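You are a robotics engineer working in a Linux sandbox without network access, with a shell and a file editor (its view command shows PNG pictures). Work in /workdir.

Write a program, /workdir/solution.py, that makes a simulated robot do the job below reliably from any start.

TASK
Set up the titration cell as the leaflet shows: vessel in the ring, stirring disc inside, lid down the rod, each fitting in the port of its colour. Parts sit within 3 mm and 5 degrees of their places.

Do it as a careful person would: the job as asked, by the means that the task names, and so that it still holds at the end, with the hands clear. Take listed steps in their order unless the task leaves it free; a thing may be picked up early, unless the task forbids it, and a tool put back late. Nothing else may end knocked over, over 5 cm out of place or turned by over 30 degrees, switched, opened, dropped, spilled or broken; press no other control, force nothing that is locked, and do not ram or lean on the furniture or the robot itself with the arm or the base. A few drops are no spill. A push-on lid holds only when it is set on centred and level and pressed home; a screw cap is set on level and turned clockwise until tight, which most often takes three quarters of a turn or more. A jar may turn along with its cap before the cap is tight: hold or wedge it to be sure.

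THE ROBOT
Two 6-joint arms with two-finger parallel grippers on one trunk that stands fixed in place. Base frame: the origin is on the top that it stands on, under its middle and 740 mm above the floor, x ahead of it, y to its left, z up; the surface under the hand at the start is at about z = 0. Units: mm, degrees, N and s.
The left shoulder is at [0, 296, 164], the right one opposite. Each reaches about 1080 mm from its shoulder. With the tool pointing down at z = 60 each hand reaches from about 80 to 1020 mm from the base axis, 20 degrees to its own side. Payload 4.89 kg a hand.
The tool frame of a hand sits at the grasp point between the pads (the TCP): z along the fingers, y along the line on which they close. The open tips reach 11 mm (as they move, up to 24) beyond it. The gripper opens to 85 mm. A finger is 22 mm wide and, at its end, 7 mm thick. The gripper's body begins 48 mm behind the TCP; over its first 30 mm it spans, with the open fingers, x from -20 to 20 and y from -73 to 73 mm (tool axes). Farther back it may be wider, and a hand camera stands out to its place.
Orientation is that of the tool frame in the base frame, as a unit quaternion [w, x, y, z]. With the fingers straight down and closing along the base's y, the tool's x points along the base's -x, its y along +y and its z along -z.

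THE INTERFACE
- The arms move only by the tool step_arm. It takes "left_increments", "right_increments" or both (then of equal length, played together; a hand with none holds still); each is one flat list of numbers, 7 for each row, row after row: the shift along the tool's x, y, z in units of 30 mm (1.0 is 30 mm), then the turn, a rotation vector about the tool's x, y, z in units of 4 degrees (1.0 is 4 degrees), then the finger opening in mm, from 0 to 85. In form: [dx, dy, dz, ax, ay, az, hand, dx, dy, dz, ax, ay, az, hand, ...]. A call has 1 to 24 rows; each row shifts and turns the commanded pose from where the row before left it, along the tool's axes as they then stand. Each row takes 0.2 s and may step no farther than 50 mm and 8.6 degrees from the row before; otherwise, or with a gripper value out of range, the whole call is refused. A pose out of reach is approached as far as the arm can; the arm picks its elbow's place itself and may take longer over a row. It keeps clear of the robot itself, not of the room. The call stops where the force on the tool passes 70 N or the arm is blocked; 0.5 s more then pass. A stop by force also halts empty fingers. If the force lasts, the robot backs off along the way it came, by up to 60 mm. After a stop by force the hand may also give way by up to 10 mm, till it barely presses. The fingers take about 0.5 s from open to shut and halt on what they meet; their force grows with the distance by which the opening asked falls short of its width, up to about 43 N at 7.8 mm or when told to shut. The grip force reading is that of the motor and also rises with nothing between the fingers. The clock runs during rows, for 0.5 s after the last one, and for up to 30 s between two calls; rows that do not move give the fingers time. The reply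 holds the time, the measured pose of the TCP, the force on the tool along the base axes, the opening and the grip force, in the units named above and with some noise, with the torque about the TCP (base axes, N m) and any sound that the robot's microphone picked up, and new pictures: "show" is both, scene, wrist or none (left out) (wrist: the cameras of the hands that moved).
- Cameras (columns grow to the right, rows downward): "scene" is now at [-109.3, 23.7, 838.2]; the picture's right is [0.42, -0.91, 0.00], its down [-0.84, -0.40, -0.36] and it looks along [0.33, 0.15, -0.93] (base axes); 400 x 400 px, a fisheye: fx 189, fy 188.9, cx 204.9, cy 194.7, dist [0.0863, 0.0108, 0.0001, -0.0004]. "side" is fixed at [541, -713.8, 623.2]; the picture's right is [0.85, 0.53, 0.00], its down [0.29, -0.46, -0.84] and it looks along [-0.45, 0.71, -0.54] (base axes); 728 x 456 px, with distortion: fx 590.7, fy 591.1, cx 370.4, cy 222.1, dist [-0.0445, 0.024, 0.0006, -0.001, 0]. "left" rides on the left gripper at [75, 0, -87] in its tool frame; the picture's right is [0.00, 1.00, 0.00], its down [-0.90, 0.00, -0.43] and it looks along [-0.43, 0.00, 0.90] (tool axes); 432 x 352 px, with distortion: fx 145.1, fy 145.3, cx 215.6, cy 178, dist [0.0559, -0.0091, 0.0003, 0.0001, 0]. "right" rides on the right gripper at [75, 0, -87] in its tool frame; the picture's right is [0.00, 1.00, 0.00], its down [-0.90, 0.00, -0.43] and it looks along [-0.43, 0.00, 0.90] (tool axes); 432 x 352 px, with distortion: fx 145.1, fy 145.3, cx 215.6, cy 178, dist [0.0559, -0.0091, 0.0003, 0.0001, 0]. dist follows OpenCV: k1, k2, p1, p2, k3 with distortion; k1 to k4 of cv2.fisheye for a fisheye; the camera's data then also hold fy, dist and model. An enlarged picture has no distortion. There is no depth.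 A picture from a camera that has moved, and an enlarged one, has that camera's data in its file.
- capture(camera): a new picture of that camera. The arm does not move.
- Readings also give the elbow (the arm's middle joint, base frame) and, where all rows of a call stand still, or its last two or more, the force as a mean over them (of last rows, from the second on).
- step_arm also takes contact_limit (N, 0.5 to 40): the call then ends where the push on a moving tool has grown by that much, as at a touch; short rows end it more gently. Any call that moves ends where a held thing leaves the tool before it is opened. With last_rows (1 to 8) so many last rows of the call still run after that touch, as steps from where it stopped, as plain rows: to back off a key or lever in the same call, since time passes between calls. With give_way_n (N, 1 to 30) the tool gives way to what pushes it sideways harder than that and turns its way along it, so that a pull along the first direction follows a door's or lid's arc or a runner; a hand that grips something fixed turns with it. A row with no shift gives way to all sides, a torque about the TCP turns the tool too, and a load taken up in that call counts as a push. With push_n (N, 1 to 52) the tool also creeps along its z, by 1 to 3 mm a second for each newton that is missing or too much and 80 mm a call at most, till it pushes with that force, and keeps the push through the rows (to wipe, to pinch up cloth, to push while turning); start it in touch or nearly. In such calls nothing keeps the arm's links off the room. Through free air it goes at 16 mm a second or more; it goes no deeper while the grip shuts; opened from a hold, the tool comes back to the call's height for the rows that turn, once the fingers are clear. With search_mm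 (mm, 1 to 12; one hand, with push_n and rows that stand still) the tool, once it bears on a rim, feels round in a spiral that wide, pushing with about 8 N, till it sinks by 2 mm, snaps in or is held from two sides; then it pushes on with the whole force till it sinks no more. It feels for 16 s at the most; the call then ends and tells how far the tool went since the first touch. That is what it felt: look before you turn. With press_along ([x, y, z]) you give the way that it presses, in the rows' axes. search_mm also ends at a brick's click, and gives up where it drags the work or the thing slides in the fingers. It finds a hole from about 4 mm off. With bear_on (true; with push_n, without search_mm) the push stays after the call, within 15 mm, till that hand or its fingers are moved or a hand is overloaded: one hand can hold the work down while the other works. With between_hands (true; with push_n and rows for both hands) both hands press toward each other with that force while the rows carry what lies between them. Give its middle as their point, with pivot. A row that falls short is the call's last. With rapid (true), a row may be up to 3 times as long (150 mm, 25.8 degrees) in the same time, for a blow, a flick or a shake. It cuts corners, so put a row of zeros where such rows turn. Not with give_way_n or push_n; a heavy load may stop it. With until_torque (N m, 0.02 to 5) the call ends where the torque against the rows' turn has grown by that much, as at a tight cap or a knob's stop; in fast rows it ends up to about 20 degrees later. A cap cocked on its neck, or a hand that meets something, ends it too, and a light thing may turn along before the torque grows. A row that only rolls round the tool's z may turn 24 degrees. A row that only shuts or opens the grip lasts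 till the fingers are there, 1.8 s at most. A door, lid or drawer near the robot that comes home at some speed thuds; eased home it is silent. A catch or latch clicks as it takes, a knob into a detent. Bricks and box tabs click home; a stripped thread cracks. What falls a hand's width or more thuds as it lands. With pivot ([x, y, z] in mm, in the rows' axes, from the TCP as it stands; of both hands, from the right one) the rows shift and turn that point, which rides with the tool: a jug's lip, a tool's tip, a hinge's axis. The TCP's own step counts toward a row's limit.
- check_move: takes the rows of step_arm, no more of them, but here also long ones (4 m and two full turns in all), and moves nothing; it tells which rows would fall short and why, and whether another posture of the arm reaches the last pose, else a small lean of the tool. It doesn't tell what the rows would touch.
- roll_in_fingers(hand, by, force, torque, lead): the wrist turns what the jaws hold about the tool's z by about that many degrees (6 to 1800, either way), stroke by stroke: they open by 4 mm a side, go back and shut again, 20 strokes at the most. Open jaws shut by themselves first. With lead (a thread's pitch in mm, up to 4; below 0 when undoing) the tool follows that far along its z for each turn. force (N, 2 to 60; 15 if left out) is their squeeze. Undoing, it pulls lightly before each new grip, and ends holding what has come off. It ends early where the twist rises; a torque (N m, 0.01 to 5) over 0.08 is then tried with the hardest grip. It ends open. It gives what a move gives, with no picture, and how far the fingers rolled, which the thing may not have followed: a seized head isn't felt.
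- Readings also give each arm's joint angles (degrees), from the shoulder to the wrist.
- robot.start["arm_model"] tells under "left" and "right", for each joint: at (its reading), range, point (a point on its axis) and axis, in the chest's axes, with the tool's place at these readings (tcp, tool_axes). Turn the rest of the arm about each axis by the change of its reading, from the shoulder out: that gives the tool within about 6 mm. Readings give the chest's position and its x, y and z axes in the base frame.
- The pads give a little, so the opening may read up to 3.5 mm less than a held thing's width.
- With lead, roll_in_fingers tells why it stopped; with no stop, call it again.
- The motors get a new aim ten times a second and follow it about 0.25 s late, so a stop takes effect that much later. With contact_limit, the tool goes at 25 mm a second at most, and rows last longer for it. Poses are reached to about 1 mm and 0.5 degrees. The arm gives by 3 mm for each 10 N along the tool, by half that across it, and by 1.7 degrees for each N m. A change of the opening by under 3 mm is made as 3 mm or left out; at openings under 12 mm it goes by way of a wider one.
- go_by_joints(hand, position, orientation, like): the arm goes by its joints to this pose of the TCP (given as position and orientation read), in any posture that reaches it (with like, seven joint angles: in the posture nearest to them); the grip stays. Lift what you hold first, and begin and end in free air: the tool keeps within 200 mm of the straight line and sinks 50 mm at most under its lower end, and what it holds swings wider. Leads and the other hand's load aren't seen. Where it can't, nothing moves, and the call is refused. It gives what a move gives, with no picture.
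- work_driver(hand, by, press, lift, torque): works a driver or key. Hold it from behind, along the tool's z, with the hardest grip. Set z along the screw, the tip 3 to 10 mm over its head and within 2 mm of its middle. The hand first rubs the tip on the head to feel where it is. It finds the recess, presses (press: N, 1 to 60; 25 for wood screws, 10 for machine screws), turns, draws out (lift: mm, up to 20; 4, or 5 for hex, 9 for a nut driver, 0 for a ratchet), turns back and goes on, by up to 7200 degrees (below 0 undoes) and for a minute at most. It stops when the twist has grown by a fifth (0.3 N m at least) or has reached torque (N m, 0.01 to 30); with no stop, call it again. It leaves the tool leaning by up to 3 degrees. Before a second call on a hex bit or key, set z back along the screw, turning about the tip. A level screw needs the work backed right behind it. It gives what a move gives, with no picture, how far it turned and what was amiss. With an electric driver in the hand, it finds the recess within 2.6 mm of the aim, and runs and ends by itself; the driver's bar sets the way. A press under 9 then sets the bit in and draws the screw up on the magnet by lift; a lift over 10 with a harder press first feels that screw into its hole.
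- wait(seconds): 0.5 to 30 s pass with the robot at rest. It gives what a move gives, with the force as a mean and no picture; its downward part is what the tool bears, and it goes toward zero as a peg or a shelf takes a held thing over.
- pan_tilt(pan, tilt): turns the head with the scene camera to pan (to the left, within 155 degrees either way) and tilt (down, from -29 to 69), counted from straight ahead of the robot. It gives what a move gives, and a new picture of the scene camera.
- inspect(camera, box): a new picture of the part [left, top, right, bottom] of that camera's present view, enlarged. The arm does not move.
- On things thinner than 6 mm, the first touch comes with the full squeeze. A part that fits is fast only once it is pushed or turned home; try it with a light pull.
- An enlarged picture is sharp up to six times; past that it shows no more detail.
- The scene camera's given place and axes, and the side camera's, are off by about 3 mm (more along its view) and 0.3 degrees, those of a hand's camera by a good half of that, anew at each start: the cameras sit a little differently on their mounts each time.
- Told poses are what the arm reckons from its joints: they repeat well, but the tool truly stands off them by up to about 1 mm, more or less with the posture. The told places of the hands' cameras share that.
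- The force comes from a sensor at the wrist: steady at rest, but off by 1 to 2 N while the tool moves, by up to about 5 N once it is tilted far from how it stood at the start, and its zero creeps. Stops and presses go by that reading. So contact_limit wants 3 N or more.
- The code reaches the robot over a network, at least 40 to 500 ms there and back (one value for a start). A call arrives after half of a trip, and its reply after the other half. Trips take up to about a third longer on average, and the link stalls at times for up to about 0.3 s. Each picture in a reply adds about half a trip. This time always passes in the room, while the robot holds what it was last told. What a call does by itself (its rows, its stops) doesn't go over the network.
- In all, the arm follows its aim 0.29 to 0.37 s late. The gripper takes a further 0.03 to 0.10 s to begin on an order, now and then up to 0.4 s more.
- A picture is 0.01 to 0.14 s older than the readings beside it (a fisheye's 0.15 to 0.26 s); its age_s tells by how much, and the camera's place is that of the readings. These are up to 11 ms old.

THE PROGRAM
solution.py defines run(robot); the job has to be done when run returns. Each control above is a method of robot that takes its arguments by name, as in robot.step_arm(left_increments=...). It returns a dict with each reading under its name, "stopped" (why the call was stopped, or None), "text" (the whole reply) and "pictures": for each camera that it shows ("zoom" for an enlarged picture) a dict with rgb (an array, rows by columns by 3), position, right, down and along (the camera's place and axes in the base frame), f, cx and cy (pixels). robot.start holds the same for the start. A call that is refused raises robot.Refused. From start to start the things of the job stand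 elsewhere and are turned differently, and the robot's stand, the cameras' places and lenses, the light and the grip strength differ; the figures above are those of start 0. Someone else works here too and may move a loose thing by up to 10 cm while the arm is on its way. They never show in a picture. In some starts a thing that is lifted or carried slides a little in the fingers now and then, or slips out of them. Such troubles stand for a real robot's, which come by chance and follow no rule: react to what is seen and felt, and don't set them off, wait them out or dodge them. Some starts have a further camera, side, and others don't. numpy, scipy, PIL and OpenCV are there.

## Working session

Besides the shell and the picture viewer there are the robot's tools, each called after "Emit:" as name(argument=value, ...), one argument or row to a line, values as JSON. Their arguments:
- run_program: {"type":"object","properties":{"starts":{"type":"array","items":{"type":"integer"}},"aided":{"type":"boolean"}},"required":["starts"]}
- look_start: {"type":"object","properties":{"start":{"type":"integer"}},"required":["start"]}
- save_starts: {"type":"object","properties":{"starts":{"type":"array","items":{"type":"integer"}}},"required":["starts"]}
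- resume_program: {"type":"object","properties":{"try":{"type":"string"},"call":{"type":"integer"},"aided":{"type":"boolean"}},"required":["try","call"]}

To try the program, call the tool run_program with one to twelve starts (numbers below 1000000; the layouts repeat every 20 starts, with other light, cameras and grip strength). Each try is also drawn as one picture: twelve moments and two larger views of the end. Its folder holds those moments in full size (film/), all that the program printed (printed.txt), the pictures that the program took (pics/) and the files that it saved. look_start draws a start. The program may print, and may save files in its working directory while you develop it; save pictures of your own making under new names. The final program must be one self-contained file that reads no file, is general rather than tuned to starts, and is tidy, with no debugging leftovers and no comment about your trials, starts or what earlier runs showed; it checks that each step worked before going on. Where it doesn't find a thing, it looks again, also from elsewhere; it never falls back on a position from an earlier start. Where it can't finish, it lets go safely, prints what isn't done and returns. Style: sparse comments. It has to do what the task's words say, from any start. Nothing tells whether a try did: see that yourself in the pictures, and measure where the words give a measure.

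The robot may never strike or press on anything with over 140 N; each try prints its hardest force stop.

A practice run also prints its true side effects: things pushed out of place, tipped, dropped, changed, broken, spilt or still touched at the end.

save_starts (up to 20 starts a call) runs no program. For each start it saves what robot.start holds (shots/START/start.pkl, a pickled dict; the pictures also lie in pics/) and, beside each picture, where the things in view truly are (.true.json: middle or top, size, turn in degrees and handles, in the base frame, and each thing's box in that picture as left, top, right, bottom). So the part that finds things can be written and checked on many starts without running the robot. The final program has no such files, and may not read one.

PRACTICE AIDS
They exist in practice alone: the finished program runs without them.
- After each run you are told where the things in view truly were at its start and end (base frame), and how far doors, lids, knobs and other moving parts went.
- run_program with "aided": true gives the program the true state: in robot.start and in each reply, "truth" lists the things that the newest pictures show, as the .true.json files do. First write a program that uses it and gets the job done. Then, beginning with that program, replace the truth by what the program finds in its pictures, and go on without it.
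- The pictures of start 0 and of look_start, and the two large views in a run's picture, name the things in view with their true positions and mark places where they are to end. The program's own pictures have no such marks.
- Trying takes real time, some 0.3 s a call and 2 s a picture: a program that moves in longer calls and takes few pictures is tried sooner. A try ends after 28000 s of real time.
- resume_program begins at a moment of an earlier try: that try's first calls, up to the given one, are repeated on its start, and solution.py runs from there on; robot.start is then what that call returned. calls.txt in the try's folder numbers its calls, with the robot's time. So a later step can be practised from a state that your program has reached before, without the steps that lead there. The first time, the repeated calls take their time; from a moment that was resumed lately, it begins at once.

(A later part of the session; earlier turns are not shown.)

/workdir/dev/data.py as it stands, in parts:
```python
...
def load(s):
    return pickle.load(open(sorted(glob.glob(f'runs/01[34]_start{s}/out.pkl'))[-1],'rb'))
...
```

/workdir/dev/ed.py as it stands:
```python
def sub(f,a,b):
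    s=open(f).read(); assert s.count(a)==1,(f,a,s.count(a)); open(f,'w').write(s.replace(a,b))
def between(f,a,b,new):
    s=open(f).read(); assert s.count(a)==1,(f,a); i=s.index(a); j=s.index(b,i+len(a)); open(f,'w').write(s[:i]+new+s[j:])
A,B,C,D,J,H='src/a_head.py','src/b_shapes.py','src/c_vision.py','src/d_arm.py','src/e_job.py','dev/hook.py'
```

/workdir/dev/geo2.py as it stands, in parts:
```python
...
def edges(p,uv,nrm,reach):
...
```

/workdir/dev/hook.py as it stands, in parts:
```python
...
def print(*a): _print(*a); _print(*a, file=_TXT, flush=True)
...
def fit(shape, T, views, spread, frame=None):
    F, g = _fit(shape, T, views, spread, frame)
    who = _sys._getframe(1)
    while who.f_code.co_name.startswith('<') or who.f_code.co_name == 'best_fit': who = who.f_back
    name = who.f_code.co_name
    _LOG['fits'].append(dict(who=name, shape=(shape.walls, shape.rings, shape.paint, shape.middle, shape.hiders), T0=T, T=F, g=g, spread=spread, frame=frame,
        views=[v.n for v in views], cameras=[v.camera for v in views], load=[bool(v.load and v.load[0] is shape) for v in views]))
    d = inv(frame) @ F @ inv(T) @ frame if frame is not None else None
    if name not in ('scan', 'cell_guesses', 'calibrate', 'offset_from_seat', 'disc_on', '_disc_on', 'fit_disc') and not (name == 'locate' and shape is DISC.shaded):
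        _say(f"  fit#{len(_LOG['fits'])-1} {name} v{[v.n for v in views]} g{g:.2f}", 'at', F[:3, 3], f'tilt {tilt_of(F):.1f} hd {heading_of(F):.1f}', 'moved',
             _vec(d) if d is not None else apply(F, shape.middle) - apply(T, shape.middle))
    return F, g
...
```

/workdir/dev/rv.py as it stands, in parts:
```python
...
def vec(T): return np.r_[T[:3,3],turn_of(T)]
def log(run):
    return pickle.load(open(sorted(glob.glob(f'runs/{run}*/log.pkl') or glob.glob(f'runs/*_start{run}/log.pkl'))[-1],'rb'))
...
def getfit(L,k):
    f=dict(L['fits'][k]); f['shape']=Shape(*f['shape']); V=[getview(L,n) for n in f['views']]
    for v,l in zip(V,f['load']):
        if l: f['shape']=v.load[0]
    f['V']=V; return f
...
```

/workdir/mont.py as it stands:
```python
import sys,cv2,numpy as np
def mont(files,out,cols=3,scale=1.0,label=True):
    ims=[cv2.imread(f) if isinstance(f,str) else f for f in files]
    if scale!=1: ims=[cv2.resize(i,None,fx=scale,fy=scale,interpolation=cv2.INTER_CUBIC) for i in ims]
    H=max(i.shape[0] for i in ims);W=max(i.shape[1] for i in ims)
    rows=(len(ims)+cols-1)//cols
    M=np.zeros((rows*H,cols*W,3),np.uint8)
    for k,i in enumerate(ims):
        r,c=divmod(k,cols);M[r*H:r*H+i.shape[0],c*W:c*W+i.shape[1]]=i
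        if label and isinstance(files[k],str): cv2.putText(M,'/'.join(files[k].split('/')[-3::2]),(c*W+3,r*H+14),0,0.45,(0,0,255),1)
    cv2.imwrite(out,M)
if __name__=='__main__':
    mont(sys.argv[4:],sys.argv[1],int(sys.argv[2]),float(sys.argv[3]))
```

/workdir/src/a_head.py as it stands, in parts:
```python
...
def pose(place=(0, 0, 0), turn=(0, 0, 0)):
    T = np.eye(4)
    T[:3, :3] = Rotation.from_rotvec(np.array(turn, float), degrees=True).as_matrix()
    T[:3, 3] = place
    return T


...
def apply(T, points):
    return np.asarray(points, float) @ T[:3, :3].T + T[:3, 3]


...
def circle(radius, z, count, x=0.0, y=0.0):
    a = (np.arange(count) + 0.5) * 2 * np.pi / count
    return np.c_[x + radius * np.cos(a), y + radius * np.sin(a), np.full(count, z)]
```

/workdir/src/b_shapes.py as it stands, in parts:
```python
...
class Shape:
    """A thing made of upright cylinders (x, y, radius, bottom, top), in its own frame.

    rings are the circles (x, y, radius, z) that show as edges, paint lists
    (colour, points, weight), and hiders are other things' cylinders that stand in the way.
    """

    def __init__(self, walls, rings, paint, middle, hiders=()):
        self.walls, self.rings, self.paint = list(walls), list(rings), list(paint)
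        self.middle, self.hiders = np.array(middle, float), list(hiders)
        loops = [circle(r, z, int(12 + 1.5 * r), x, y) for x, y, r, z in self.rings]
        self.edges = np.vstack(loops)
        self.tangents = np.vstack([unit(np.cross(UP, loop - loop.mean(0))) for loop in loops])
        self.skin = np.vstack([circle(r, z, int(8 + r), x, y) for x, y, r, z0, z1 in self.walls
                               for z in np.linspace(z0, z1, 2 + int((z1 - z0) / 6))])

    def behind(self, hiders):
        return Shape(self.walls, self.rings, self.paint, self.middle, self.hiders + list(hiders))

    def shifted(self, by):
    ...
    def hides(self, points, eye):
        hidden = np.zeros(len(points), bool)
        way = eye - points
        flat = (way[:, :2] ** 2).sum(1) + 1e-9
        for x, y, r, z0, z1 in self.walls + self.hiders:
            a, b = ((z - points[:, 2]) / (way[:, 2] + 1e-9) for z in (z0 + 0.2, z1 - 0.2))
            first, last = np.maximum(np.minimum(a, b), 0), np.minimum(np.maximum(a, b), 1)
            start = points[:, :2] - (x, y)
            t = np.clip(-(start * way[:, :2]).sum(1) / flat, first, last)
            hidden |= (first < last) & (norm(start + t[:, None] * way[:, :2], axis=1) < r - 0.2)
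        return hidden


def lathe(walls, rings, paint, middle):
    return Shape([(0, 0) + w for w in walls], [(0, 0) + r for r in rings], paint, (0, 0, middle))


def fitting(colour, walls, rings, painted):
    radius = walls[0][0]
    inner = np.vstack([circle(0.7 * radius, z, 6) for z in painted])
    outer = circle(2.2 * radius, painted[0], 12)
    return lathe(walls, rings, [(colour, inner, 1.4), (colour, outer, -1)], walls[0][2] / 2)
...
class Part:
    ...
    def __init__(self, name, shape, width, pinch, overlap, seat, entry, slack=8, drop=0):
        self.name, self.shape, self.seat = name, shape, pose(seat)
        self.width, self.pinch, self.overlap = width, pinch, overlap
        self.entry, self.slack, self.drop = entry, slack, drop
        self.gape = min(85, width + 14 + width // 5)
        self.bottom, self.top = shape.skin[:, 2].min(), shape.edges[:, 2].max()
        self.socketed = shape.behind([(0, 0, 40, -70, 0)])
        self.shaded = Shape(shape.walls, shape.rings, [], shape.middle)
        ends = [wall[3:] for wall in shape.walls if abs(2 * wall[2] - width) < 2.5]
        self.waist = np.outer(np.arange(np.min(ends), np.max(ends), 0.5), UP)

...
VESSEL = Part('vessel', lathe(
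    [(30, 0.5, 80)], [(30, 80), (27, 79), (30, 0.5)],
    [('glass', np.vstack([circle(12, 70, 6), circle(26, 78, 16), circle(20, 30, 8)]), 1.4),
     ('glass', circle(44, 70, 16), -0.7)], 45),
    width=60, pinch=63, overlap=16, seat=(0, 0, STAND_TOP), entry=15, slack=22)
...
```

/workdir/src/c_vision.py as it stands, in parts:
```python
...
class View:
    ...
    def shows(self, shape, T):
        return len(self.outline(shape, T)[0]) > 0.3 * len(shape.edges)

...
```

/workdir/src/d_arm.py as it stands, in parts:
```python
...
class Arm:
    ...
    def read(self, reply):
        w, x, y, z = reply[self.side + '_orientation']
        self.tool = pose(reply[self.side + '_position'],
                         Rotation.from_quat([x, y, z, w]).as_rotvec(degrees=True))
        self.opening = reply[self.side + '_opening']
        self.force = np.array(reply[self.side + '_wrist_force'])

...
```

```bash
cd /workdir && cat runs/039_start55/log.txt | sed -n '1,/locate lid/p' | cut -c1-200 | head -170
```

```text
[ 13    24]       truth titration stand base [398. 130.  80.] 66.0 0
[ 36    63] calibrate left [0.11, -0.85, 0.31, 0.06, 0.09, 0.05] cell [410.1 124.   -0.   -0.   -0.   65.5] (10.8s)
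[ 44    72] scan vessel False [347.4 412.4   7.8] g0.79 [339.1 410.9   9.5] g0.44 (0.7s)
[ 44    72] scan stirring disc False [272.5 410.    6. ] g0.00 (0.1s)
[ 44    72] scan lid False [413.2 303.3  26.6] g0.88 [352.1 403.7  26.4] g0.16 (3.5s)
[ 48    80]   fit#36 locate v[19, 20] g0.84 at [344.6 412.4   8. ] tilt 0.7 hd -0.0 moved [-0.9 -0.1  0.3]
[ 48    80] locate vessel [344.1 412.4   8.    0.    0.    0. ] g0.84 #36 (0.1s)
[ 49    80] plan_grasp vessel tray 1046 bite 31.5 tool [344.1 412.4  73.6] tilt 0 lean 0 roll 4 swing 26/88 (1.1s)
[ 52    88]   fit#37 pick v[21] g0.84 at [344.8 412.6   7.2] tilt 0.7 hd -0.0 moved [ 0.3 -0.  -0.8]
[ 52    88]   fit#38 pick v[19, 20, 21] g0.80 at [344.1 412.3   7.3] tilt 0.0 hd -0.0 moved [ 0.1 -0.1 -0.7]
[ 55    94] take vessel opening 59.5 held [   0.8    0.    66.1   46.4 -173.7    0. ] (0.0s)
[ 56    96]       truth titration vessel HAND [ 0.2  0.1 25.7] -33.0 0
[ 59    99]   fit#39 sight_load v[22] g0.75 at [343.7 411.8 174.6] tilt 0.0 hd 0.0 moved [-0.2  0.  -0.  -0.  -0.   0. ]
[ 59    99]   fit#40 sight_load v[22] g0.74 at [343.8 411.8 174.5] tilt 0.1 hd 0.0 moved [-0.2  0.  -0.  -0.  -0.1  0. ]
[ 59    99]   fit#41 sight_load v[22] g0.76 at [344.1 412.  174.8] tilt 1.3 hd -0.0 moved [-1.1  0.   0.2  0.  -1.3  0. ]
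[ 63   104]   fit#42 find_cell v[23, 24] g0.87 at [410.  124.2   0. ] tilt 0.0 hd 65.5 moved [-0.1  0.2  0. ]
[ 67   111]   fit#43 sight_load v[25] g0.70 at [411.3 124.   68.7] tilt 0.5 hd -54.5 moved [ 0.2  0.  -0.3 -0.  -0.4  0. ]
[ 67   111]   fit#44 sight_load v[25] g0.79 at [411.6 123.8  68.9] tilt 1.6 hd -54.5 moved [-0.7  0.  -0.1 -0.  -1.6 -0. ]
[ 67   111]   fit#45 sight_load v[25] g0.80 at [411.5 123.9  69.1] tilt 1.7 hd -54.5 moved [-1.   0.   0.1  0.  -1.7 -0. ]
[ 68   111]   fit#46 insert v[26] g0.82 at [410.3 124.    0. ] tilt 0.0 hd 65.5 moved [ 0.3 -0.2  0. ]
[ 68   111]   fit#47 insert v[26] g0.82 at [410.3 124.    0. ] tilt 0.0 hd 65.5 moved [ 0.3 -0.2  0. ]
[ 71   117] play stopped in row 5 (left hand): TOUCH {'contact_limit': 4} at [411.  123.4 112. ] F [-0.2, 0.1, 0.2] (0.0s)
[ 71   117] lower vessel left -0.1 xy [ 0.2 -0.4] F [-0.2, 0.1, 0.2] (0.0s)
[ 72   119]       truth titration vessel base [411. 124.  86.] -84.0 0
[ 72   119] release 82 -> 82.7 (0.0s)
[ 78   125]   fit#48 find_cell v[27, 28] g0.85 at [409.9 124.    0. ] tilt 0.0 hd 65.3 moved [-0.4 -0.   0. ]
[ 78   125] offset_from_seat vessel [-3.4  0.3 -1.1  0.4  2.5  0. ] g0.76 #50 (0.3s)
[ 82   131] locate stirring disc [271.6 406.3   9.    0.    0.    0. ] g0.95 #121 (3.5s)
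[ 83   131] plan_grasp stirring disc tray 964 bite 5.5 tool [273.2 406.3  35.6] tilt 5 lean 5 roll -31 swing 31/88 (1.1s)
[ 87   144]   fit#122 pick v[31] g0.90 at [271.5 406.3   8.9] tilt 0.5 hd -0.0 moved [-0.1  0.  -0. ]
[ 87   144]   fit#123 pick v[29, 30, 31] g0.93 at [271.6 406.3   8.8] tilt 0.0 hd -0.0 moved [-0.   0.  -0.2]
[ 90   150] take stirring disc opening 21.6 held [ -1.9   0.   28.4   0.4 175.   -0. ] (0.0s)
[ 91   152]       truth stirring disc HAND [-2.1  0.2 23.7] -101.0 0
[ 93   155]       truth stirring disc HAND [-1.8  0.4 24.8] -98.0 5
[ 94   155]   fit#124 sight_load v[32] g0.67 at [280.9 405.6 176.6] tilt 4.9 hd 2.6 moved [-0.2  0.   0.2 -0.  -0.1 -0. ]
[ 94   155]   fit#125 sight_load v[32] g0.67 at [280.9 405.6 176.7] tilt 4.8 hd 2.6 moved [-0.2  0.   0.3 -0.  -0.  -0. ]
[ 94   155]   fit#126 sight_load v[32] g0.69 at [280.4 405.5 177.3] tilt 4.8 hd 2.6 moved [-0.6  0.   1.  -0.  -0.  -0. ]
[ 98   160]   fit#127 find_cell v[33, 34] g0.83 at [409.9 124.2   0. ] tilt 0.0 hd 65.5 moved [-0.   0.3  0. ]
[100   162]       truth stirring disc HAND [-1.7  0.1 24.9] -125.0 0
[102   164]   fit#128 sight_load v[35] g0.71 at [409.9 124.7 132.8] tilt 0.1 hd -24.6 moved [-0.4  0.  -0.2 -0.   0.1 -0. ]
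[102   164]   fit#129 sight_load v[35] g0.69 at [410.2 124.5 132.1] tilt 0.0 hd -24.6 moved [-0.1  0.  -0.9 -0.   0.  -0. ]
[102   164]   fit#130 sight_load v[35] g0.69 at [410.1 124.6 132.3] tilt 0.0 hd -24.6 moved [-0.2  0.  -0.7 -0.   0.  -0. ]
[103   164]   fit#131 insert v[36] g0.88 at [410.2 124.    0. ] tilt 0.0 hd 65.5 moved [ 0.3 -0.3 -0. ]
[103   164]   fit#132 insert v[36] g0.88 at [410.2 124.    0. ] tilt 0.0 hd 65.5 moved [ 0.3 -0.3 -0. ]
[105   170] lower stirring disc left -0.2 xy [0.3 0.5] F [0.0, -0.3, 0.8] (0.0s)
[106   171]       truth stirring disc base [412. 125.  55.] -140.0 0
[106   171] release 25.5 -> 25.2 (0.0s)
[113   178]   fit#133 find_cell v[37, 38] g0.70 at [409.9 124.3   0. ] tilt 0.0 hd 65.7 moved [-0.3  0.3  0. ]
[113   178] offset_from_seat stirring disc [ 2.3 -0.5  0.5 -0.   0.   0. ] g0.89 #140 (0.6s)
[114   178] plan_tipping lift 32 roll -1 dir [-0.4  0.2 -0.9] (0.9s)
[119   190] take vessel opening 59.3 held [-25.8   0.   59.9 113.6 113.2  24.4] (0.0s)
[120   192]       truth titration vessel HAND [-9.1  0.1 23.1] -83.0 0
[120   192]       truth stirring disc base [411. 125.  87.] -140.0 0
[122   195] rock 14.9 dwell 0 from (array([ 2. , -0.8,  0.6]), 0.85, 39) (0.0s)
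[124   197]       truth stirring disc base [410. 123.  87.] -140.0 0
[124   197] rock 14.5 dwell 0 from (array([ 1. , -0.3,  0.5]), 0.87, 40) (0.0s)
[125   197] coax_disc (array([-0.5,  0.2,  0.7]), 0.85, 41) (0.6s)
[126   197]   fit#162 sight_load v[42] g0.52 at [410.5 124.1  78.1] tilt 0.5 hd 65.8 moved [ 0.2  0.   0.2 -0.  -0.   0. ]
[126   197]   fit#163 sight_load v[42] g0.58 at [410.4 124.1  80.2] tilt 0.5 hd 65.8 moved [ 0.2  0.   2.3  0.  -0.  -0. ]
[126   197]   fit#164 sight_load v[42] g0.58 at [410.5 124.   80.2] tilt 0.5 hd 65.8 moved [ 0.2  0.   2.3  0.  -0.1 -0. ]
[127   200]       truth titration vessel HAND [-12.2   0.4  28.4] -81.0 1
[127   200]       truth stirring disc base [409. 123.  71.] -138.0 1
[128   203]       truth stirring disc base [409. 123.  56.] -138.0 1
[128   203] lower vessel left 6.2 xy [ 0.3 -0.5] F [-4.1, 1.2, 12.1] (0.0s)
[129   210]       truth stirring disc base [410. 122.  55.] -137.0 0
[129   210] play stopped in row 5 (left hand): it sank and bears again, or is held from {'push_n': 8, 'search_mm': 4} at [411.3 122.5 116.8] F [-0.3, 0.1, 0.5] (0.0s)
[131   213] play stopped in row 4 (left hand): TOUCH {'contact_limit': 4} at [411.6 123.  116.5] F [-0.4, 0.1, 0.8] (0.0s)
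[131   213] lower vessel left 5.3 xy [0.3 0.5] F [-0.4, 0.1, 0.8] (0.0s)
stirring disc: it does not go into its seat
[132   215]       truth stirring disc base [410. 122. 178.] -138.0 0
[133   216]       truth titration vessel HAND [-12.3   0.5  27.9] -83.0 25
[133   216]       truth stirring disc base [421. 117. 184.] -138.0 25
[134   216]   fit#165 sight_load v[43] g0.50 at [435.7 111.6 187.2] tilt 24.7 hd 66.0 moved [ 0.7 -0.  -0.1 -0.   0.  -0. ]
[134   216]   fit#166 sight_load v[43] g0.61 at [437.7 110.8 182.5] tilt 25.0 hd 66.0 moved [ 0.4  0.  -5.3 -0.  -0.3  0. ]
[134   216]   fit#167 sight_load v[43] g0.61 at [437.3 110.9 183.4] tilt 25.1 hd 66.0 moved [ 0.3  0.  -4.3 -0.  -0.4  0. ]
[135   218]       truth stirring disc base [494. 151. 184.] -138.0 25
[137   220]       truth stirring disc base [444.  42. 184.] -138.0 25
[138   220]   fit#168 find_cell v[44, 45] g0.87 at [410.  123.9   0. ] tilt 0.0 hd 65.3 moved [ 0.1 -0.4  0. ]
[140   222]       truth titration vessel HAND [-12.2  -0.1  28. ] -81.0 0
[140   222]       truth stirring disc base [396. 130. 179.] -140.0 0
[141   227]       truth stirring disc base [395. 129.  71.] -140.0 0
[142   227]   fit#169 sight_load v[46] g0.51 at [409.5 123.   68. ] tilt 0.3 hd 65.2 moved [ 0.4  0.  -0.   0.  -0.1  0. ]
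[142   227]   fit#170 sight_load v[46] g0.62 at [402.4 126.3  64.6] tilt 6.3 hd 65.3 moved [-0.3  0.  -3.8 -0.   6.5  0. ]
[142   227]   fit#171 sight_load v[46] g0.69 at [407.8 123.8  62.8] tilt 0.8 hd 65.2 moved [-0.4  0.  -5.2  0.   1.  -0. ]
[143   227]   fit#172 insert v[47] g0.79 at [410.4 123.7   0. ] tilt 0.0 hd 65.3 moved [ 0.4 -0.2  0. ]
[143   227]   fit#173 insert v[47] g0.79 at [410.4 123.7   0. ] tilt 0.0 hd 65.3 moved [ 0.4 -0.2  0. ]
[144   229]       truth stirring disc base [397. 128.  77.] -140.0 1
[145   231]       truth stirring disc base [396. 129.  67.] -140.0 1
[145   231] play stopped in row 9 (left hand): TOUCH {'contact_limit': 14} at [411.1 123.2 129.3] F [-1.7, 0.8, 0.9] (0.0s)
[145   231] lower vessel left 12.8 xy [-1.3 -0.2] F [-1.7, 0.8, 0.9] (0.0s)
[146   235]       truth stirring disc base [396. 129.  55.] -140.0 0
[146   235] play stopped in row 5 (left hand): it sank and bears again, or is held from {'push_n': 8, 'search_mm': 4} at [411.3 123.1 116.8] F [-0.6, -0.2, 1.4] (0.0s)
[148   238] play stopped in row 5 (left hand): TOUCH {'contact_limit': 4} at [411.7 123.2 116.6] F [-0.4, -0.5, 1.1] (0.0s)
[148   238] lower vessel left 0.1 xy [0.4 0.1] F [-0.4, -0.5, 1.1] (0.0s)
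[149   239]       truth titration vessel base [411. 123.  86.] -81.0 0
[149   239] release 82 -> 82.4 (0.0s)
[155   245]   fit#174 find_cell v[48, 49] g0.82 at [409.9 123.5   0. ] tilt 0.0 hd 65.3 moved [-0.4 -0.2  0. ]
[155   245] offset_from_seat vessel [-1.1 -0.6 -1.7 -0.3  0.8  0. ] g0.77 #176 (0.2s)
[159   249]   fit#177 find_cell v[50, 51] g0.69 at [410.3 123.5   0. ] tilt 0.0 hd 65.3 moved [ 0.3 -0.1  0. ]
[159   249] offset_from_seat stirring disc [-0.6 16.2  0.5  0.   0.   0. ] g0.52 #184 (0.5s)
[160   249] plan_tipping lift 32 roll -1 dir [-0.4  0.2 -0.9] (0.7s)
[165   261] take vessel opening 58.8 held [-26.5   0.   60.  113.4 113.5  24.9] (0.0s)
[166   263]       truth titration vessel HAND [-10.4  -0.1  23.7] -81.0 0
[166   263]       truth stirring disc base [396. 129.  86.] -140.0 0
[168   265] rock 16.0 dwell 0 from (array([-0.1, 14.9, -0.7]), 0.63, 52) (0.0s)
[170   268]       truth stirring disc base [402. 127.  86.] -140.0 0
[170   268] rock 17.9 dwell 0 from (array([-0.7, 13.8,  0.3]), 0.81, 53) (0.0s)
[172   270]       truth stirring disc base [404. 126.  86.] -140.0 0
[172   270] rock 16.9 dwell 0 from (array([-0.7,  9.8,  0.5]), 0.83, 54) (0.0s)
[174   273]       truth stirring disc base [406. 125.  87.] -140.0 0
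[174   273] rock 16.4 dwell 0 from (array([-0.1,  6.4,  0.6]), 0.79, 55) (0.0s)
[176   276]       truth stirring disc base [410. 124.  87.] -140.0 0
[176   276] rock 17.1 dwell 0 from (array([-0.1,  4. ,  0.4]), 0.8, 56) (0.0s)
[177   276] coax_disc (array([-0.1,  0.7,  0.2]), 0.82, 57) (1.1s)
[178   276]   fit#227 sight_load v[58] g0.63 at [410.9 123.5  77.5] tilt 0.1 hd 65.3 moved [ 0.6  0.  -0.2 -0.  -0.1  0. ]
[178   276]   fit#228 sight_load v[58] g0.59 at [410.9 123.5  78.6] tilt 0.1 hd 65.3 moved [ 0.6  0.   0.9 -0.  -0.1  0. ]
[178   276]   fit#229 sight_load v[58] g0.70 at [411.  123.4  78.7] tilt 0.2 hd 65.3 moved [1.  0.  1.  0.  0.2 0. ]
[179   278]       truth stirring disc base [409. 124.  77.] -140.0 0
[180   281]       truth stirring disc base [409. 123.  56.] -140.0 0
[181   282] play stopped in row 4 (left hand): TOUCH {'contact_limit': 4} at [411.6 122.9 111.7] F [-0.3, 0.5, 0.9] (0.0s)
[181   282] lower vessel left 0.1 xy [ 0.1 -0.2] F [-0.3, 0.5, 0.9] (0.0s)
[182   284]       truth titration vessel base [411. 123.  86.] -81.0 0
[182   284] release 82 -> 82.4 (0.0s)
[188   291]   fit#230 find_cell v[59, 60] g0.82 at [409.9 123.4   0. ] tilt 0.0 hd 65.3 moved [-0.3 -0.1  0. ]
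[188   291] offset_from_seat vessel [ 3.4 -0.5 -0.7 -0.3 -2.2 -0. ] g0.82 #232 (0.2s)
[192   294]   fit#233 find_cell v[61, 62] g0.68 at [410.3 123.3   0. ] tilt 0.0 hd 65.2 moved [ 0.4 -0.   0. ]
[192   294] offset_from_seat stirring disc [-0.3  1.4  0.5 -0.   0.   0. ] g0.87 #240 (0.5s)
[196   299]   fit#241 locate v[63, 64] g0.92 at [414.2 303.4  26.5] tilt 0.2 hd -97.4 moved [ 1.1  0.2 -1.5]
[196   299] locate lid [414.2 303.4  26.7  -0.   -0.  -97.4] g0.92 #241 (0.2s)
```

```bash
cd /workdir && python dev/rv.py 039_start48:339,340,v33,v45 039_start55:50,162,163
```

```text
(no output)
```

View /workdir/v/a.png

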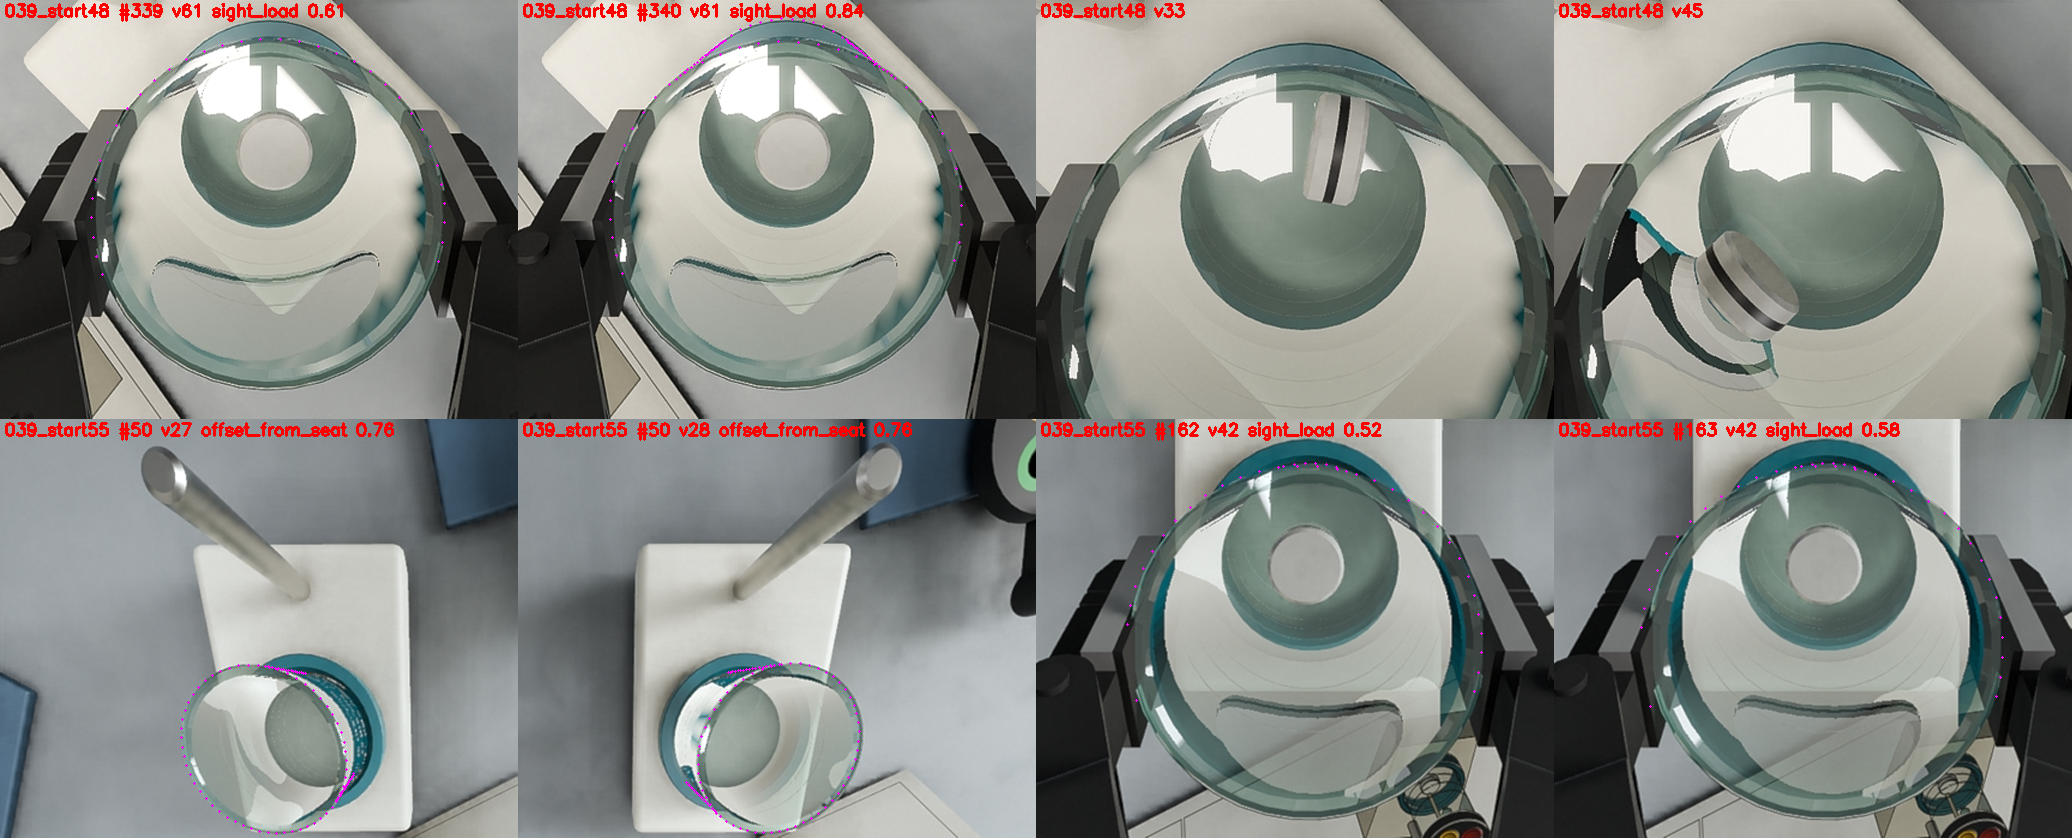

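```bash
cd /workdir && cat dev/t9.py dev/t10.py; cat dev/exp_head.py dev/exp_tilt.py; ls runs/039_start48; ls runs/*/log.pkl | wc -l
```

```text
exec(open('dev/rv.py').read().split("if __name__")[0])
for run in sys.argv[1:]:
    L=log(run)
    for n,d in enumerate(L['views']):
        M=inv(d['tool'])@camera_pose(d['picture'])
        print(n,d['side'],d['call'],'/'.join(d['caller'][-3:]),M[:3,3],'tool',d['tool'][:3,3],round(heading_of(d['tool']@DOWN)),d['picture'].get('age_s'))
exec(open('dev/rv.py').read().split("if __name__")[0])
L=log(sys.argv[1])
for k,f in enumerate(L['fits']):
    if len(sys.argv)<3 or f['who'] in sys.argv[2:]: print(k,f['who'],f['views'],round(f['g'],2),f['T'][:3,3],round(heading_of(f['T'])),round(tilt_of(f['T'])))

class Spy:
    def __init__(s, robot): s._r = robot; s.start = robot.start; s.Refused = robot.Refused; s.truth = robot.start.get('truth'); s.last = None
    def __getattr__(s, name):
        def call(**k):
            r = getattr(s._r, name)(**k); s.last = r if 'time' in r else s.last
            if r.get('truth'): s.truth = r['truth']
            return r
        return call
    def thing(s, name):
        t = s.truth; t = t['things'] if isinstance(t, dict) else t
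        return next((x for x in t if name in x['name']), None)

import pickle
def setup(robot):
    r = Spy(robot)
    r.start = dict(r.start); r.start['arm_model'] = {'left': {'point': [[60, 420, 0]]}}
    r.start['pictures'] = r.capture(camera='left')['pictures']
    arm = Arm(r, 'left'); arm.swing_limit = 88
    return r, arm
def run(robot):
    r, arm = setup(robot)
    arm.correction = pose([1.84,-3.17,-1.14],[-0.19,-0.06,0])
    job = Job.__new__(Job); job.cell = pose((341.1,-43.4,0)) @ spin(-112.9); job.seated = [VESSEL]; job.sightings, job.homes, job.blocked = {}, {}, []
    job.ceiling = 175
    out = open('tilt.txt', 'w'); shots = []
    def truth():
        T = arm.tool @ arm.held
        return apply(inv(T), r.thing('disc')['centre']).round(1)[:2]
    def see():
        vessel = arm.tool @ arm.held
        view = View(arm.picture(apply(vessel, circle(32, 14, 12))), arm); view.load = None
        o = disc_on(vessel @ rise(4), DISC.shaded, [view])
        return None if o is None else o[:2, 3].round(1)
    def coax(arm):
        rng = np.random.default_rng(1)
        for n in range(63):
            level = arm.aim @ arm.held
            p = see(); t = truth()
            angle = [12, 13, 14, 15, 16, 17, 18][n % 7]
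            if p is None: print('unseen', t, file=out); p = t
            if norm(p) < 9:
                way = spin(rng.uniform(0, 360))[:3, 0]
                arm.rock(level @ tipping(way, 22) @ inv(arm.held), 3); p = see(); t = truth()
                if p is None: print('unseen', t, file=out); p = t
            t0 = r.last['time']; arm.rock(level @ tipping((*-p, 0), angle) @ inv(arm.held)); dt = r.last['time'] - t0
            q = see(); u = truth()
            if q is None: print('unseen', u, file=out); q = u
            e = unit(-p)
            print(angle, 'dir', round(np.degrees(np.arctan2(e[1], e[0]))), 'gone', round((q - p) @ e, 1), 'aside', round(float(np.cross(e, q - p)), 1), 'seen', q, 'true', u, round(dt, 2), file=out, flush=True)
    job.coax_disc = coax
    job.centre_disc(arm)
calls.txt
film
film.png
log.pkl
log.txt
pics
printed.txt
solution.py
36
```

```bash
cd /workdir && cp -r src src_039 && python - <<'EOF'
exec(open('dev/ed.py').read())
sub(B,'''    rings are the circles (x, y, radius, z) that show as edges, paint lists
    (colour, points, weight), and hiders are other things' cylinders that stand in the way.
    """

    def __init__(self, walls, rings, paint, middle, hiders=()):
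        self.walls, self.rings, self.paint = list(walls), list(rings), list(paint)
        self.middle, self.hiders = np.array(middle, float), list(hiders)
''','''    rings are the circles (x, y, radius, z) that show as edges, paint lists
    (colour, points, weight), and hiders are other things' cylinders that stand in the way.
    A hollow thing has a mouth (radius, z) through which its inside shows.
    """

    def __init__(self, walls, rings, paint, middle, hiders=(), mouth=None):
        self.walls, self.rings, self.paint = list(walls), list(rings), list(paint)
        self.middle, self.hiders, self.mouth = np.array(middle, float), list(hiders), mouth
''')
sub(B,'''        return Shape(self.walls, self.rings, self.paint, self.middle, self.hiders + list(hiders))
''','''        hiders = self.hiders + list(hiders)
        return Shape(self.walls, self.rings, self.paint, self.middle, hiders, self.mouth)
''')
sub(B,'''            hidden |= (first < last) & (norm(start + t[:, None] * way[:, :2], axis=1) < r - 0.2)
        return hidden


def lathe(walls, rings, paint, middle):
    return Shape([(0, 0) + w for w in walls], [(0, 0) + r for r in rings], paint, (0, 0, middle))
''','''            hidden |= (first < last) & (norm(start + t[:, None] * way[:, :2], axis=1) < r - 0.2)
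        if self.mouth and eye[2] > self.mouth[1]:
            r, z = self.mouth
            outlets = points + way * (z - points[:, 2:]) / way[:, 2:]
            hidden &= norm([points[:, :2], outlets[:, :2]], axis=2).max(0) > r + 0.2
        return hidden


def lathe(walls, rings, paint, middle, mouth=None):
    return Shape([(0, 0) + wall for wall in walls], [(0, 0) + ring for ring in rings], paint,
                 (0, 0, middle), mouth=mouth)
''')
sub(B,"self.shaded = Shape(shape.walls, shape.rings, [], shape.middle)","self.shaded = Shape(shape.walls, shape.rings, [], shape.middle, mouth=shape.mouth)")
sub(B,"[(30, 0.5, 80)], [(30, 80), (27, 79), (30, 0.5)],","[(30, 0.5, 80)], [(30, 80), (27, 79), (30, 0.5), (27, 4)],")
sub(B,"('glass', circle(44, 70, 16), -0.7)], 45),","('glass', circle(44, 70, 16), -0.7)], 45, mouth=(27, 80)),")
sub(H,"shape.middle, shape.hiders), T0=T","shape.middle, shape.hiders, shape.mouth), T0=T")
EOF
cat > dev/t20.py <<'EOF'
exec(open('dev/rv.py').read().split("if __name__")[0])
# floor ring radius / height from views of the seated vessel
import itertools
for run in ['039_start42','039_start43','039_start48','039_start55']:
    L=log(run)
    for k,f in enumerate(L['fits']):
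        if f['who']=='find_cell' and len(f['shape'][1])==8 and k+1<len(L['fits']) and L['fits'][k+1]['who'] in('offset_from_seat','disc_on'):
            F=getfit(L,k); V=F['V']; seat=F['T']@VESSEL.seat
            rim=lathe([(30,79,80)],[(30,80),(27,79)],[],80)
            Tr,g=fit(rim,seat,V,(1,1,1,0,0,0))
            res=[]
            for r in (26,26.5,27,27.5):
                fl=Shape(VESSEL.shape.walls,[(0,0,r,4)],[],(0,0,4),mouth=(27.6,80))
                fl.outline=lambda eye,fl=fl:(lambda k:(fl.edges[k],fl.tangents[k]))(~fl.hides(fl.edges,eye))
                Tf,gf=fit(fl,seat,V,(1,1,2,0,0,0))
                res.append(f"r{r} {(inv(seat)@Tf)[:3,3]} {gf:.2f}")
            print(run,k,L['fits'][k+1]['who'],'rim',(inv(seat)@Tr)[:3,3],round(g,2),*res,sep=' | ')
EOF
python dev/t20.py
```

```text
039_start42 | 121 | disc_on | rim | [-0.09 -0.17 -0.18] | 0.87 | r26 [-0.12  0.06  4.24] 0.79 | r26.5 [-0.1   0.04  1.6 ] 0.79 | r27 [-0.01  0.02 -1.15] 0.82 | r27.5 [ 0.08  0.03 -4.05] 0.79
039_start42 | 139 | offset_from_seat | rim | [-3.84  3.06  0.68] | 0.3 | r26 [-1.19  0.59  1.2 ] 0.30 | r26.5 [-0.08  0.75  0.8 ] 0.27 | r27 [-0.11 -0.02  1.43] 0.29 | r27.5 [-0.13  0.02  0.19] 0.29
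039_start43 | 121 | disc_on | rim | [-0.11  0.09 -0.08] | 0.85 | r26 [-0.11  0.39  5.  ] 0.83 | r26.5 [-0.03  0.39  2.22] 0.86 | r27 [-0.02  0.45 -0.78] 0.87 | r27.5 [-0.04  0.57 -3.51] 0.83
039_start43 | 139 | offset_from_seat | rim | [3.22 0.81 1.44] | 0.26 | r26 [-0.13 -0.43  3.43] 0.21 | r26.5 [-0.39 -0.59  2.63] 0.22 | r27 [-0.38 -0.56  1.14] 0.19 | r27.5 [-0.39 -0.77 -0.05] 0.20
039_start48 | 121 | disc_on | rim | [-0.03  0.17 -0.07] | 0.89 | r26 [0.15 0.06 5.09] 0.80 | r26.5 [0.16 0.11 2.37] 0.84 | r27 [ 0.12  0.1  -0.6 ] 0.84 | r27.5 [ 0.    0.06 -3.45] 0.80
039_start48 | 345 | disc_on | rim | [-0.32  0.44 -0.04] | 0.91 | r26 [0.01 0.48 4.79] 0.80 | r26.5 [-0.02  0.49  2.21] 0.82 | r27 [-0.05  0.49 -0.67] 0.85 | r27.5 [-0.07  0.5  -3.33] 0.87
039_start48 | 365 | offset_from_seat | rim | [-1.37  1.96  0.91] | 0.28 | r26 [-0.52  0.29 -0.28] 0.06 | r26.5 [-0.77  0.26 -0.62] 0.07 | r27 [-1.09  0.7  -1.11] 0.12 | r27.5 [-1.77  1.48 -0.78] 0.13
039_start55 | 133 | disc_on | rim | [ 0.2  -0.    0.33] | 0.89 | r26 [0.35 0.2  4.46] 0.75 | r26.5 [0.36 0.14 1.88] 0.76 | r27 [ 0.41  0.1  -1.06] 0.78 | r27.5 [ 0.45  0.05 -3.67] 0.77
039_start55 | 177 | disc_on | rim | [-0.03 -0.13  0.4 ] | 0.88 | r26 [ 0.11 -0.01  4.59] 0.77 | r26.5 [ 0.11 -0.    2.03] 0.81 | r27 [ 0.15  0.01 -0.85] 0.79 | r27.5 [ 0.21  0.03 -3.46] 0.73
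039_start55 | 233 | disc_on | rim | [-0.06 -0.08  0.58] | 0.9 | r26 [0.11 0.13 4.97] 0.76 | r26.5 [0.13 0.07 2.32] 0.77 | r27 [ 0.14 -0.02 -0.49] 0.77 | r27.5 [ 0.15 -0.08 -3.1 ] 0.72
039_start55 | 253 | offset_from_seat | rim | [-4.35  0.81  0.74] | 0.3 | r26 [1.28 0.16 1.97] 0.13 | r26.5 [ 1.19 -0.01  1.25] 0.12 | r27 [1.   0.51 0.7 ] 0.09 | r27.5 [0.6  0.88 0.71] 0.07
```

```bash
cd /workdir && sed -i 's/(30, 0.5), (27, 4)\],/(30, 0.5), (26.85, 4)],/' src/b_shapes.py && cat > dev/t21.py <<'EOF'
exec(open('dev/rv.py').read().split("if __name__")[0])
import os
for d in sorted(glob.glob('runs/0[23]*/log.pkl')):
    run=d.split('/')[1]
    if run<'027': continue
    L=pickle.load(open(d,'rb'))
    for k,f in enumerate(L['fits']):
        if len(f['shape'][0])==1 and f['shape'][0][0][2]==30 and f['who'] in sys.argv[1:]:
            F=getfit(L,k); V=F['V']
            if f['load'][0]: shape=V[0].load[0]
            else: shape=(VESSEL.shape if f['shape'][2] else VESSEL.shaded).behind(f['shape'][4])
            T,g=fit(shape,f['T0'],V,f['spread'],f['frame'])
            def d(T):
                fr=f['frame'] if f['frame'] is not None else pose(apply(f['T0'],shape.middle))
                return vec(inv(fr)@T@inv(f['T0'])@fr).round(1)[:5]
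            print(run,k,f['who'],f['spread'],'old',d(f['T']),round(f['g'],2),'new',d(T),round(g,2))
EOF
python dev/t21.py locate offset_from_seat | cut -c1-170
```

```text
027_start0 24 locate (4, 4, 4, 8, 8, 6) old [ 0.6  0.4  0.4  0.2 -0.3] 0.89 new [ 0.6  0.5  0.2  0.3 -0.1] 0.85
027_start0 37 offset_from_seat (2, 2, 4, 2, 2, 2) old [ 0.1 -0.2 -0.5  0.6  0. ] 0.75 new [ 0.1 -0.5 -0.2  0.2  0.1] 0.76
027_start0 38 offset_from_seat (2, 2, 4, 2, 2, 2) old [ 0.1 -0.2 -9.4  0.5  0. ] 0.75 new [ 0.1 -0.5 -9.2  0.2  0.1] 0.76
027_start11 24 locate (4, 4, 4, 8, 8, 6) old [ 1.2  0.4 -0.1 -0.1 -0.8] 0.84 new [ 1.2  0.4 -0.4  0.  -0.6] 0.84
027_start11 37 offset_from_seat (2, 2, 4, 2, 2, 2) old [-0.4 -0.6 -0.6 -0.6  0.4] 0.72 new [-0.2 -0.3 -0.3 -0.  -0. ] 0.7
027_start11 38 offset_from_seat (2, 2, 4, 2, 2, 2) old [-0.5 -0.6 -9.6 -0.7  0.4] 0.73 new [-0.2 -0.3 -9.3 -0.  -0. ] 0.7
027_start14 24 locate (4, 4, 4, 8, 8, 6) old [ 0.4 -0.6  0.1 -1.1  0.1] 0.84 new [ 0.4 -0.5  0.2 -1.1  0.2] 0.8
027_start14 37 offset_from_seat (2, 2, 4, 2, 2, 2) old [-1.   0.3 -2.5 -0.4  0.8] 0.84 new [-0.6  0.5 -0.2  0.   0. ] 0.85
027_start14 38 offset_from_seat (2, 2, 4, 2, 2, 2) old [-1.   0.3 -9.5 -0.5  0.7] 0.85 new [-0.6  0.5 -9.2  0.   0. ] 0.85
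030_start0 24 locate (4, 4, 4, 8, 8, 6) old [ 0.5  0.4  0.4  0.1 -0.3] 0.89 new [ 0.5  0.5  0.3  0.3 -0.2] 0.86
030_start0 37 offset_from_seat (2, 2, 4, 2, 2, 2) old [ 0.4  0.2 -1.7  0.6  0.2] 0.75 new [ 0.2 -0.4 -0.2  0.1  0.1] 0.76
030_start0 38 offset_from_seat (2, 2, 4, 2, 2, 2) old [  0.4   0.2 -10.7   0.6   0.2] 0.75 new [ 0.2 -0.4 -9.2  0.1  0.1] 0.76
030_start11 24 locate (4, 4, 4, 8, 8, 6) old [ 1.3  0.1 -0.  -0.  -0.7] 0.83 new [ 1.3  0.1 -0.3  0.  -0.5] 0.83
030_start11 37 offset_from_seat (2, 2, 4, 2, 2, 2) old [-0.3 -0.7 -0.4 -0.8  0.3] 0.85 new [-0.1 -0.4 -0.1 -0.1 -0.1] 0.82
030_start11 38 offset_from_seat (2, 2, 4, 2, 2, 2) old [-0.3 -0.7 -9.4 -0.8  0.3] 0.85 new [-0.1 -0.4 -9.1 -0.1 -0.1] 0.82
030_start14 24 locate (4, 4, 4, 8, 8, 6) old [ 0.8 -0.6  0.  -1.2  0.2] 0.83 new [ 0.8 -0.5  0.1 -1.2  0.3] 0.78
030_start14 37 offset_from_seat (2, 2, 4, 2, 2, 2) old [-0.2  0.7 -0.4 -0.3  0.3] 0.83 new [ 0.   0.8 -0.2  0.   0. ] 0.83
030_start14 38 offset_from_seat (2, 2, 4, 2, 2, 2) old [-0.2  0.7 -9.4 -0.3  0.3] 0.83 new [ 0.   0.8 -9.1  0.   0. ] 0.83
031_start42 24 locate (4, 4, 4, 8, 8, 6) old [ 0.8  0.2 -0.7  0.2 -0.2] 0.88 new [ 0.7  0.2 -0.9  0.2 -0.1] 0.84
031_start42 37 offset_from_seat (2, 2, 4, 2, 2, 2) old [ 0.   0.5 -0.5 -0.1 -0.1] 0.82 new [ 0.   0.6 -0.3  0.  -0.1] 0.83
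031_start42 38 offset_from_seat (2, 2, 4, 2, 2, 2) old [ 0.   0.5 -9.5 -0.1 -0.1] 0.82 new [ 0.   0.6 -9.3  0.  -0.1] 0.83
031_start43 24 locate (4, 4, 4, 8, 8, 6) old [ 0.2  0.2  2.6 -0.2 -0.2] 0.88 new [ 0.2  0.2  2.7 -0.3 -0.1] 0.84
031_start43 37 offset_from_seat (2, 2, 4, 2, 2, 2) old [ 0.2  0.1 -0.2 -0.2 -0.6] 0.87 new [ 0.1  0.1 -0.1 -0.3 -0.3] 0.84
031_start43 38 offset_from_seat (2, 2, 4, 2, 2, 2) old [ 0.2  0.2 -9.2 -0.2 -0.6] 0.87 new [ 0.1  0.1 -9.1 -0.3 -0.3] 0.84
031_start47 24 locate (4, 4, 4, 8, 8, 6) old [ 0.6  0.1  0.2 -0.   0. ] 0.78 new [ 0.6  0.2 -0.1  0.2  0.1] 0.76
031_start47 37 offset_from_seat (2, 2, 4, 2, 2, 2) old [ 0.8  0.5  0.4  0.7 -1.3] 0.79 new [0.2 0.1 0.5 0.1 0. ] 0.76
031_start47 38 offset_from_seat (2, 2, 4, 2, 2, 2) old [ 0.1  0.5 -8.9  0.7 -0.1] 0.79 new [ 0.2  0.1 -8.5  0.1  0. ] 0.76
031_start48 24 locate (4, 4, 4, 8, 8, 6) old [ 0.8  0.2 -0.1  0.5  0. ] 0.82 new [ 0.8  0.3 -0.1  0.5  0.1] 0.81
031_start48 37 offset_from_seat (2, 2, 4, 2, 2, 2) old [-0.  -0.2 -0.1  0.   0.2] 0.85 new [ 0.  -0.2  0.   0.   0.1] 0.84
031_start48 38 offset_from_seat (2, 2, 4, 2, 2, 2) old [-0.  -0.1 -9.1  0.   0.2] 0.85 new [ 0.  -0.2 -9.   0.   0.1] 0.84
031_start55 24 locate (4, 4, 4, 8, 8, 6) old [ 1.6  0.2 -1.3 -0.   0.2] 0.81 new [ 1.5  0.3 -1.4  0.1  0.3] 0.8
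031_start55 37 offset_from_seat (2, 2, 4, 2, 2, 2) old [-0.4  0.5 -0.2  0.1  0.1] 0.83 new [-0.4  0.5 -0.1  0.1  0. ] 0.81
031_start55 38 offset_from_seat (2, 2, 4, 2, 2, 2) old [-0.5  0.5 -9.1  0.1  0.1] 0.83 new [-0.4  0.5 -9.1  0.1  0. ] 0.81
031_start56 24 locate (4, 4, 4, 8, 8, 6) old [ 0.7  0.3 -0.6 -0.3 -0.3] 0.84 new [ 0.7  0.3 -0.7 -0.2 -0.2] 0.8
031_start56 37 offset_from_seat (2, 2, 4, 2, 2, 2) old [ 1.3  0.8 -0.7  1.2 -1. ] 0.78 new [0.4 0.  0.4 0.2 0. ] 0.71
031_start56 38 offset_from_seat (2, 2, 4, 2, 2, 2) old [ 1.3  0.9 -9.7  1.3 -1.1] 0.78 new [ 0.4  0.  -8.6  0.2  0. ] 0.71
031_start57 24 locate (4, 4, 4, 8, 8, 6) old [0.9 0.5 1.  0.3 0.8] 0.74 new [0.8 0.4 0.6 0.3 0.8] 0.68
031_start57 37 offset_from_seat (2, 2, 4, 2, 2, 2) old [ 0.2  0.5 -0.7 -0.4 -0. ] 0.7 new [ 0.2  0.6 -0.4 -0.1  0.1] 0.7
031_start57 38 offset_from_seat (2, 2, 4, 2, 2, 2) old [ 0.2  0.2 -9.6 -0.8  0. ] 0.72 new [ 0.2  0.6 -9.4 -0.1  0.1] 0.7
031_start58 36 locate (4, 4, 4, 8, 8, 6) old [ 0.6  0.5 -0.6 -0.3 -0.6] 0.88 new [ 0.6  0.6 -0.7 -0.2 -0.6] 0.86
031_start58 49 offset_from_seat (2, 2, 4, 2, 2, 2) old [-0.3  0.5  0.1  0.3  0.5] 0.78 new [-0.1  0.4  0.2  0.   0. ] 0.76
031_start58 50 offset_from_seat (2, 2, 4, 2, 2, 2) old [-0.3  0.6 -8.9  0.4  0.5] 0.78 new [-0.1  0.4 -8.7  0.   0. ] 0.76
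039_start42 24 locate (4, 4, 4, 8, 8, 6) old [ 0.8  0.2 -0.4  0.1 -0.3] 0.9 new [ 0.8  0.3 -0.6  0.2 -0.2] 0.85
039_start42 37 offset_from_seat (2, 2, 4, 2, 2, 2) old [ 0.  -0.1 -0.1  0.   0. ] 0.84 new [ 0.1 -0.1  0.1  0.1  0. ] 0.84
039_start42 38 offset_from_seat (2, 2, 4, 2, 2, 2) old [ 0.  -0.1 -9.1  0.   0. ] 0.84 new [ 0.1 -0.1 -8.9  0.1  0. ] 0.84
039_start43 24 locate (4, 4, 4, 8, 8, 6) old [ 0.2  0.1  2.3 -0.4 -0.2] 0.87 new [ 0.2  0.2  2.5 -0.4 -0.2] 0.84
039_start43 37 offset_from_seat (2, 2, 4, 2, 2, 2) old [-0.4 -0.4 -0.  -1.7  0.4] 0.85 new [-0.   0.3  0.2 -0.3 -0.3] 0.8
039_start43 38 offset_from_seat (2, 2, 4, 2, 2, 2) old [-0.3 -0.4 -9.  -1.7  0.3] 0.85 new [-0.   0.3 -8.8 -0.3 -0.3] 0.8
039_start48 24 locate (4, 4, 4, 8, 8, 6) old [ 0.5 -0.2  1.1  0.3  0.1] 0.83 new [ 0.5 -0.1  1.   0.4  0.2] 0.81
039_start48 37 offset_from_seat (2, 2, 4, 2, 2, 2) old [-0.6 -0.6 -0.1 -0.6  0.3] 0.85 new [-0.5 -0.2  0.3  0.1  0.1] 0.83
039_start48 38 offset_from_seat (2, 2, 4, 2, 2, 2) old [-0.6 -0.3 -9.  -0.1  0.3] 0.84 new [-0.5 -0.2 -8.7  0.1  0.1] 0.83
039_start48 343 offset_from_seat (2, 2, 4, 2, 2, 2) old [ 0.5 -0.3 -0.2  0.1  0. ] 0.83 new [ 0.5 -0.4  0.1 -0.1  0.2] 0.81
039_start48 344 offset_from_seat (2, 2, 4, 2, 2, 2) old [ 0.5 -0.4 -8.8  0.4 -0.1] 0.84 new [ 0.5 -0.4 -8.9 -0.1  0.2] 0.81
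039_start55 36 locate (4, 4, 4, 8, 8, 6) old [-0.9 -0.1  0.3  0.2  2.5] 0.84 new [-0.9 -0.1  0.3  0.1  2.7] 0.84
039_start55 49 offset_from_seat (2, 2, 4, 2, 2, 2) old [-0.5 -1.2 -1.2 -2.   1.4] 0.76 new [ 0.3  0.1 -0.1  0.1  0.1] 0.77
039_start55 50 offset_from_seat (2, 2, 4, 2, 2, 2) old [ -0.5  -1.3 -10.2  -2.1   1.4] 0.76 new [ 0.3  0.1 -9.1  0.1  0.1] 0.77
039_start55 175 offset_from_seat (2, 2, 4, 2, 2, 2) old [ 0.1 -0.5 -1.7 -0.9  0. ] 0.77 new [0.4 0.2 0.1 0.  0.1] 0.77
039_start55 176 offset_from_seat (2, 2, 4, 2, 2, 2) old [ -0.1  -0.8 -10.5  -1.4   0.5] 0.76 new [ 0.4  0.2 -8.9  0.   0.1] 0.77
039_start55 231 offset_from_seat (2, 2, 4, 2, 2, 2) old [ 1.   1.4 -0.7  1.9 -1.2] 0.77 new [0.3 0.1 0.  0.  0. ] 0.77
039_start55 232 offset_from_seat (2, 2, 4, 2, 2, 2) old [ 1.   1.2 -9.7  1.7 -1.2] 0.77 new [ 0.3  0.1 -8.9  0.   0. ] 0.77
```

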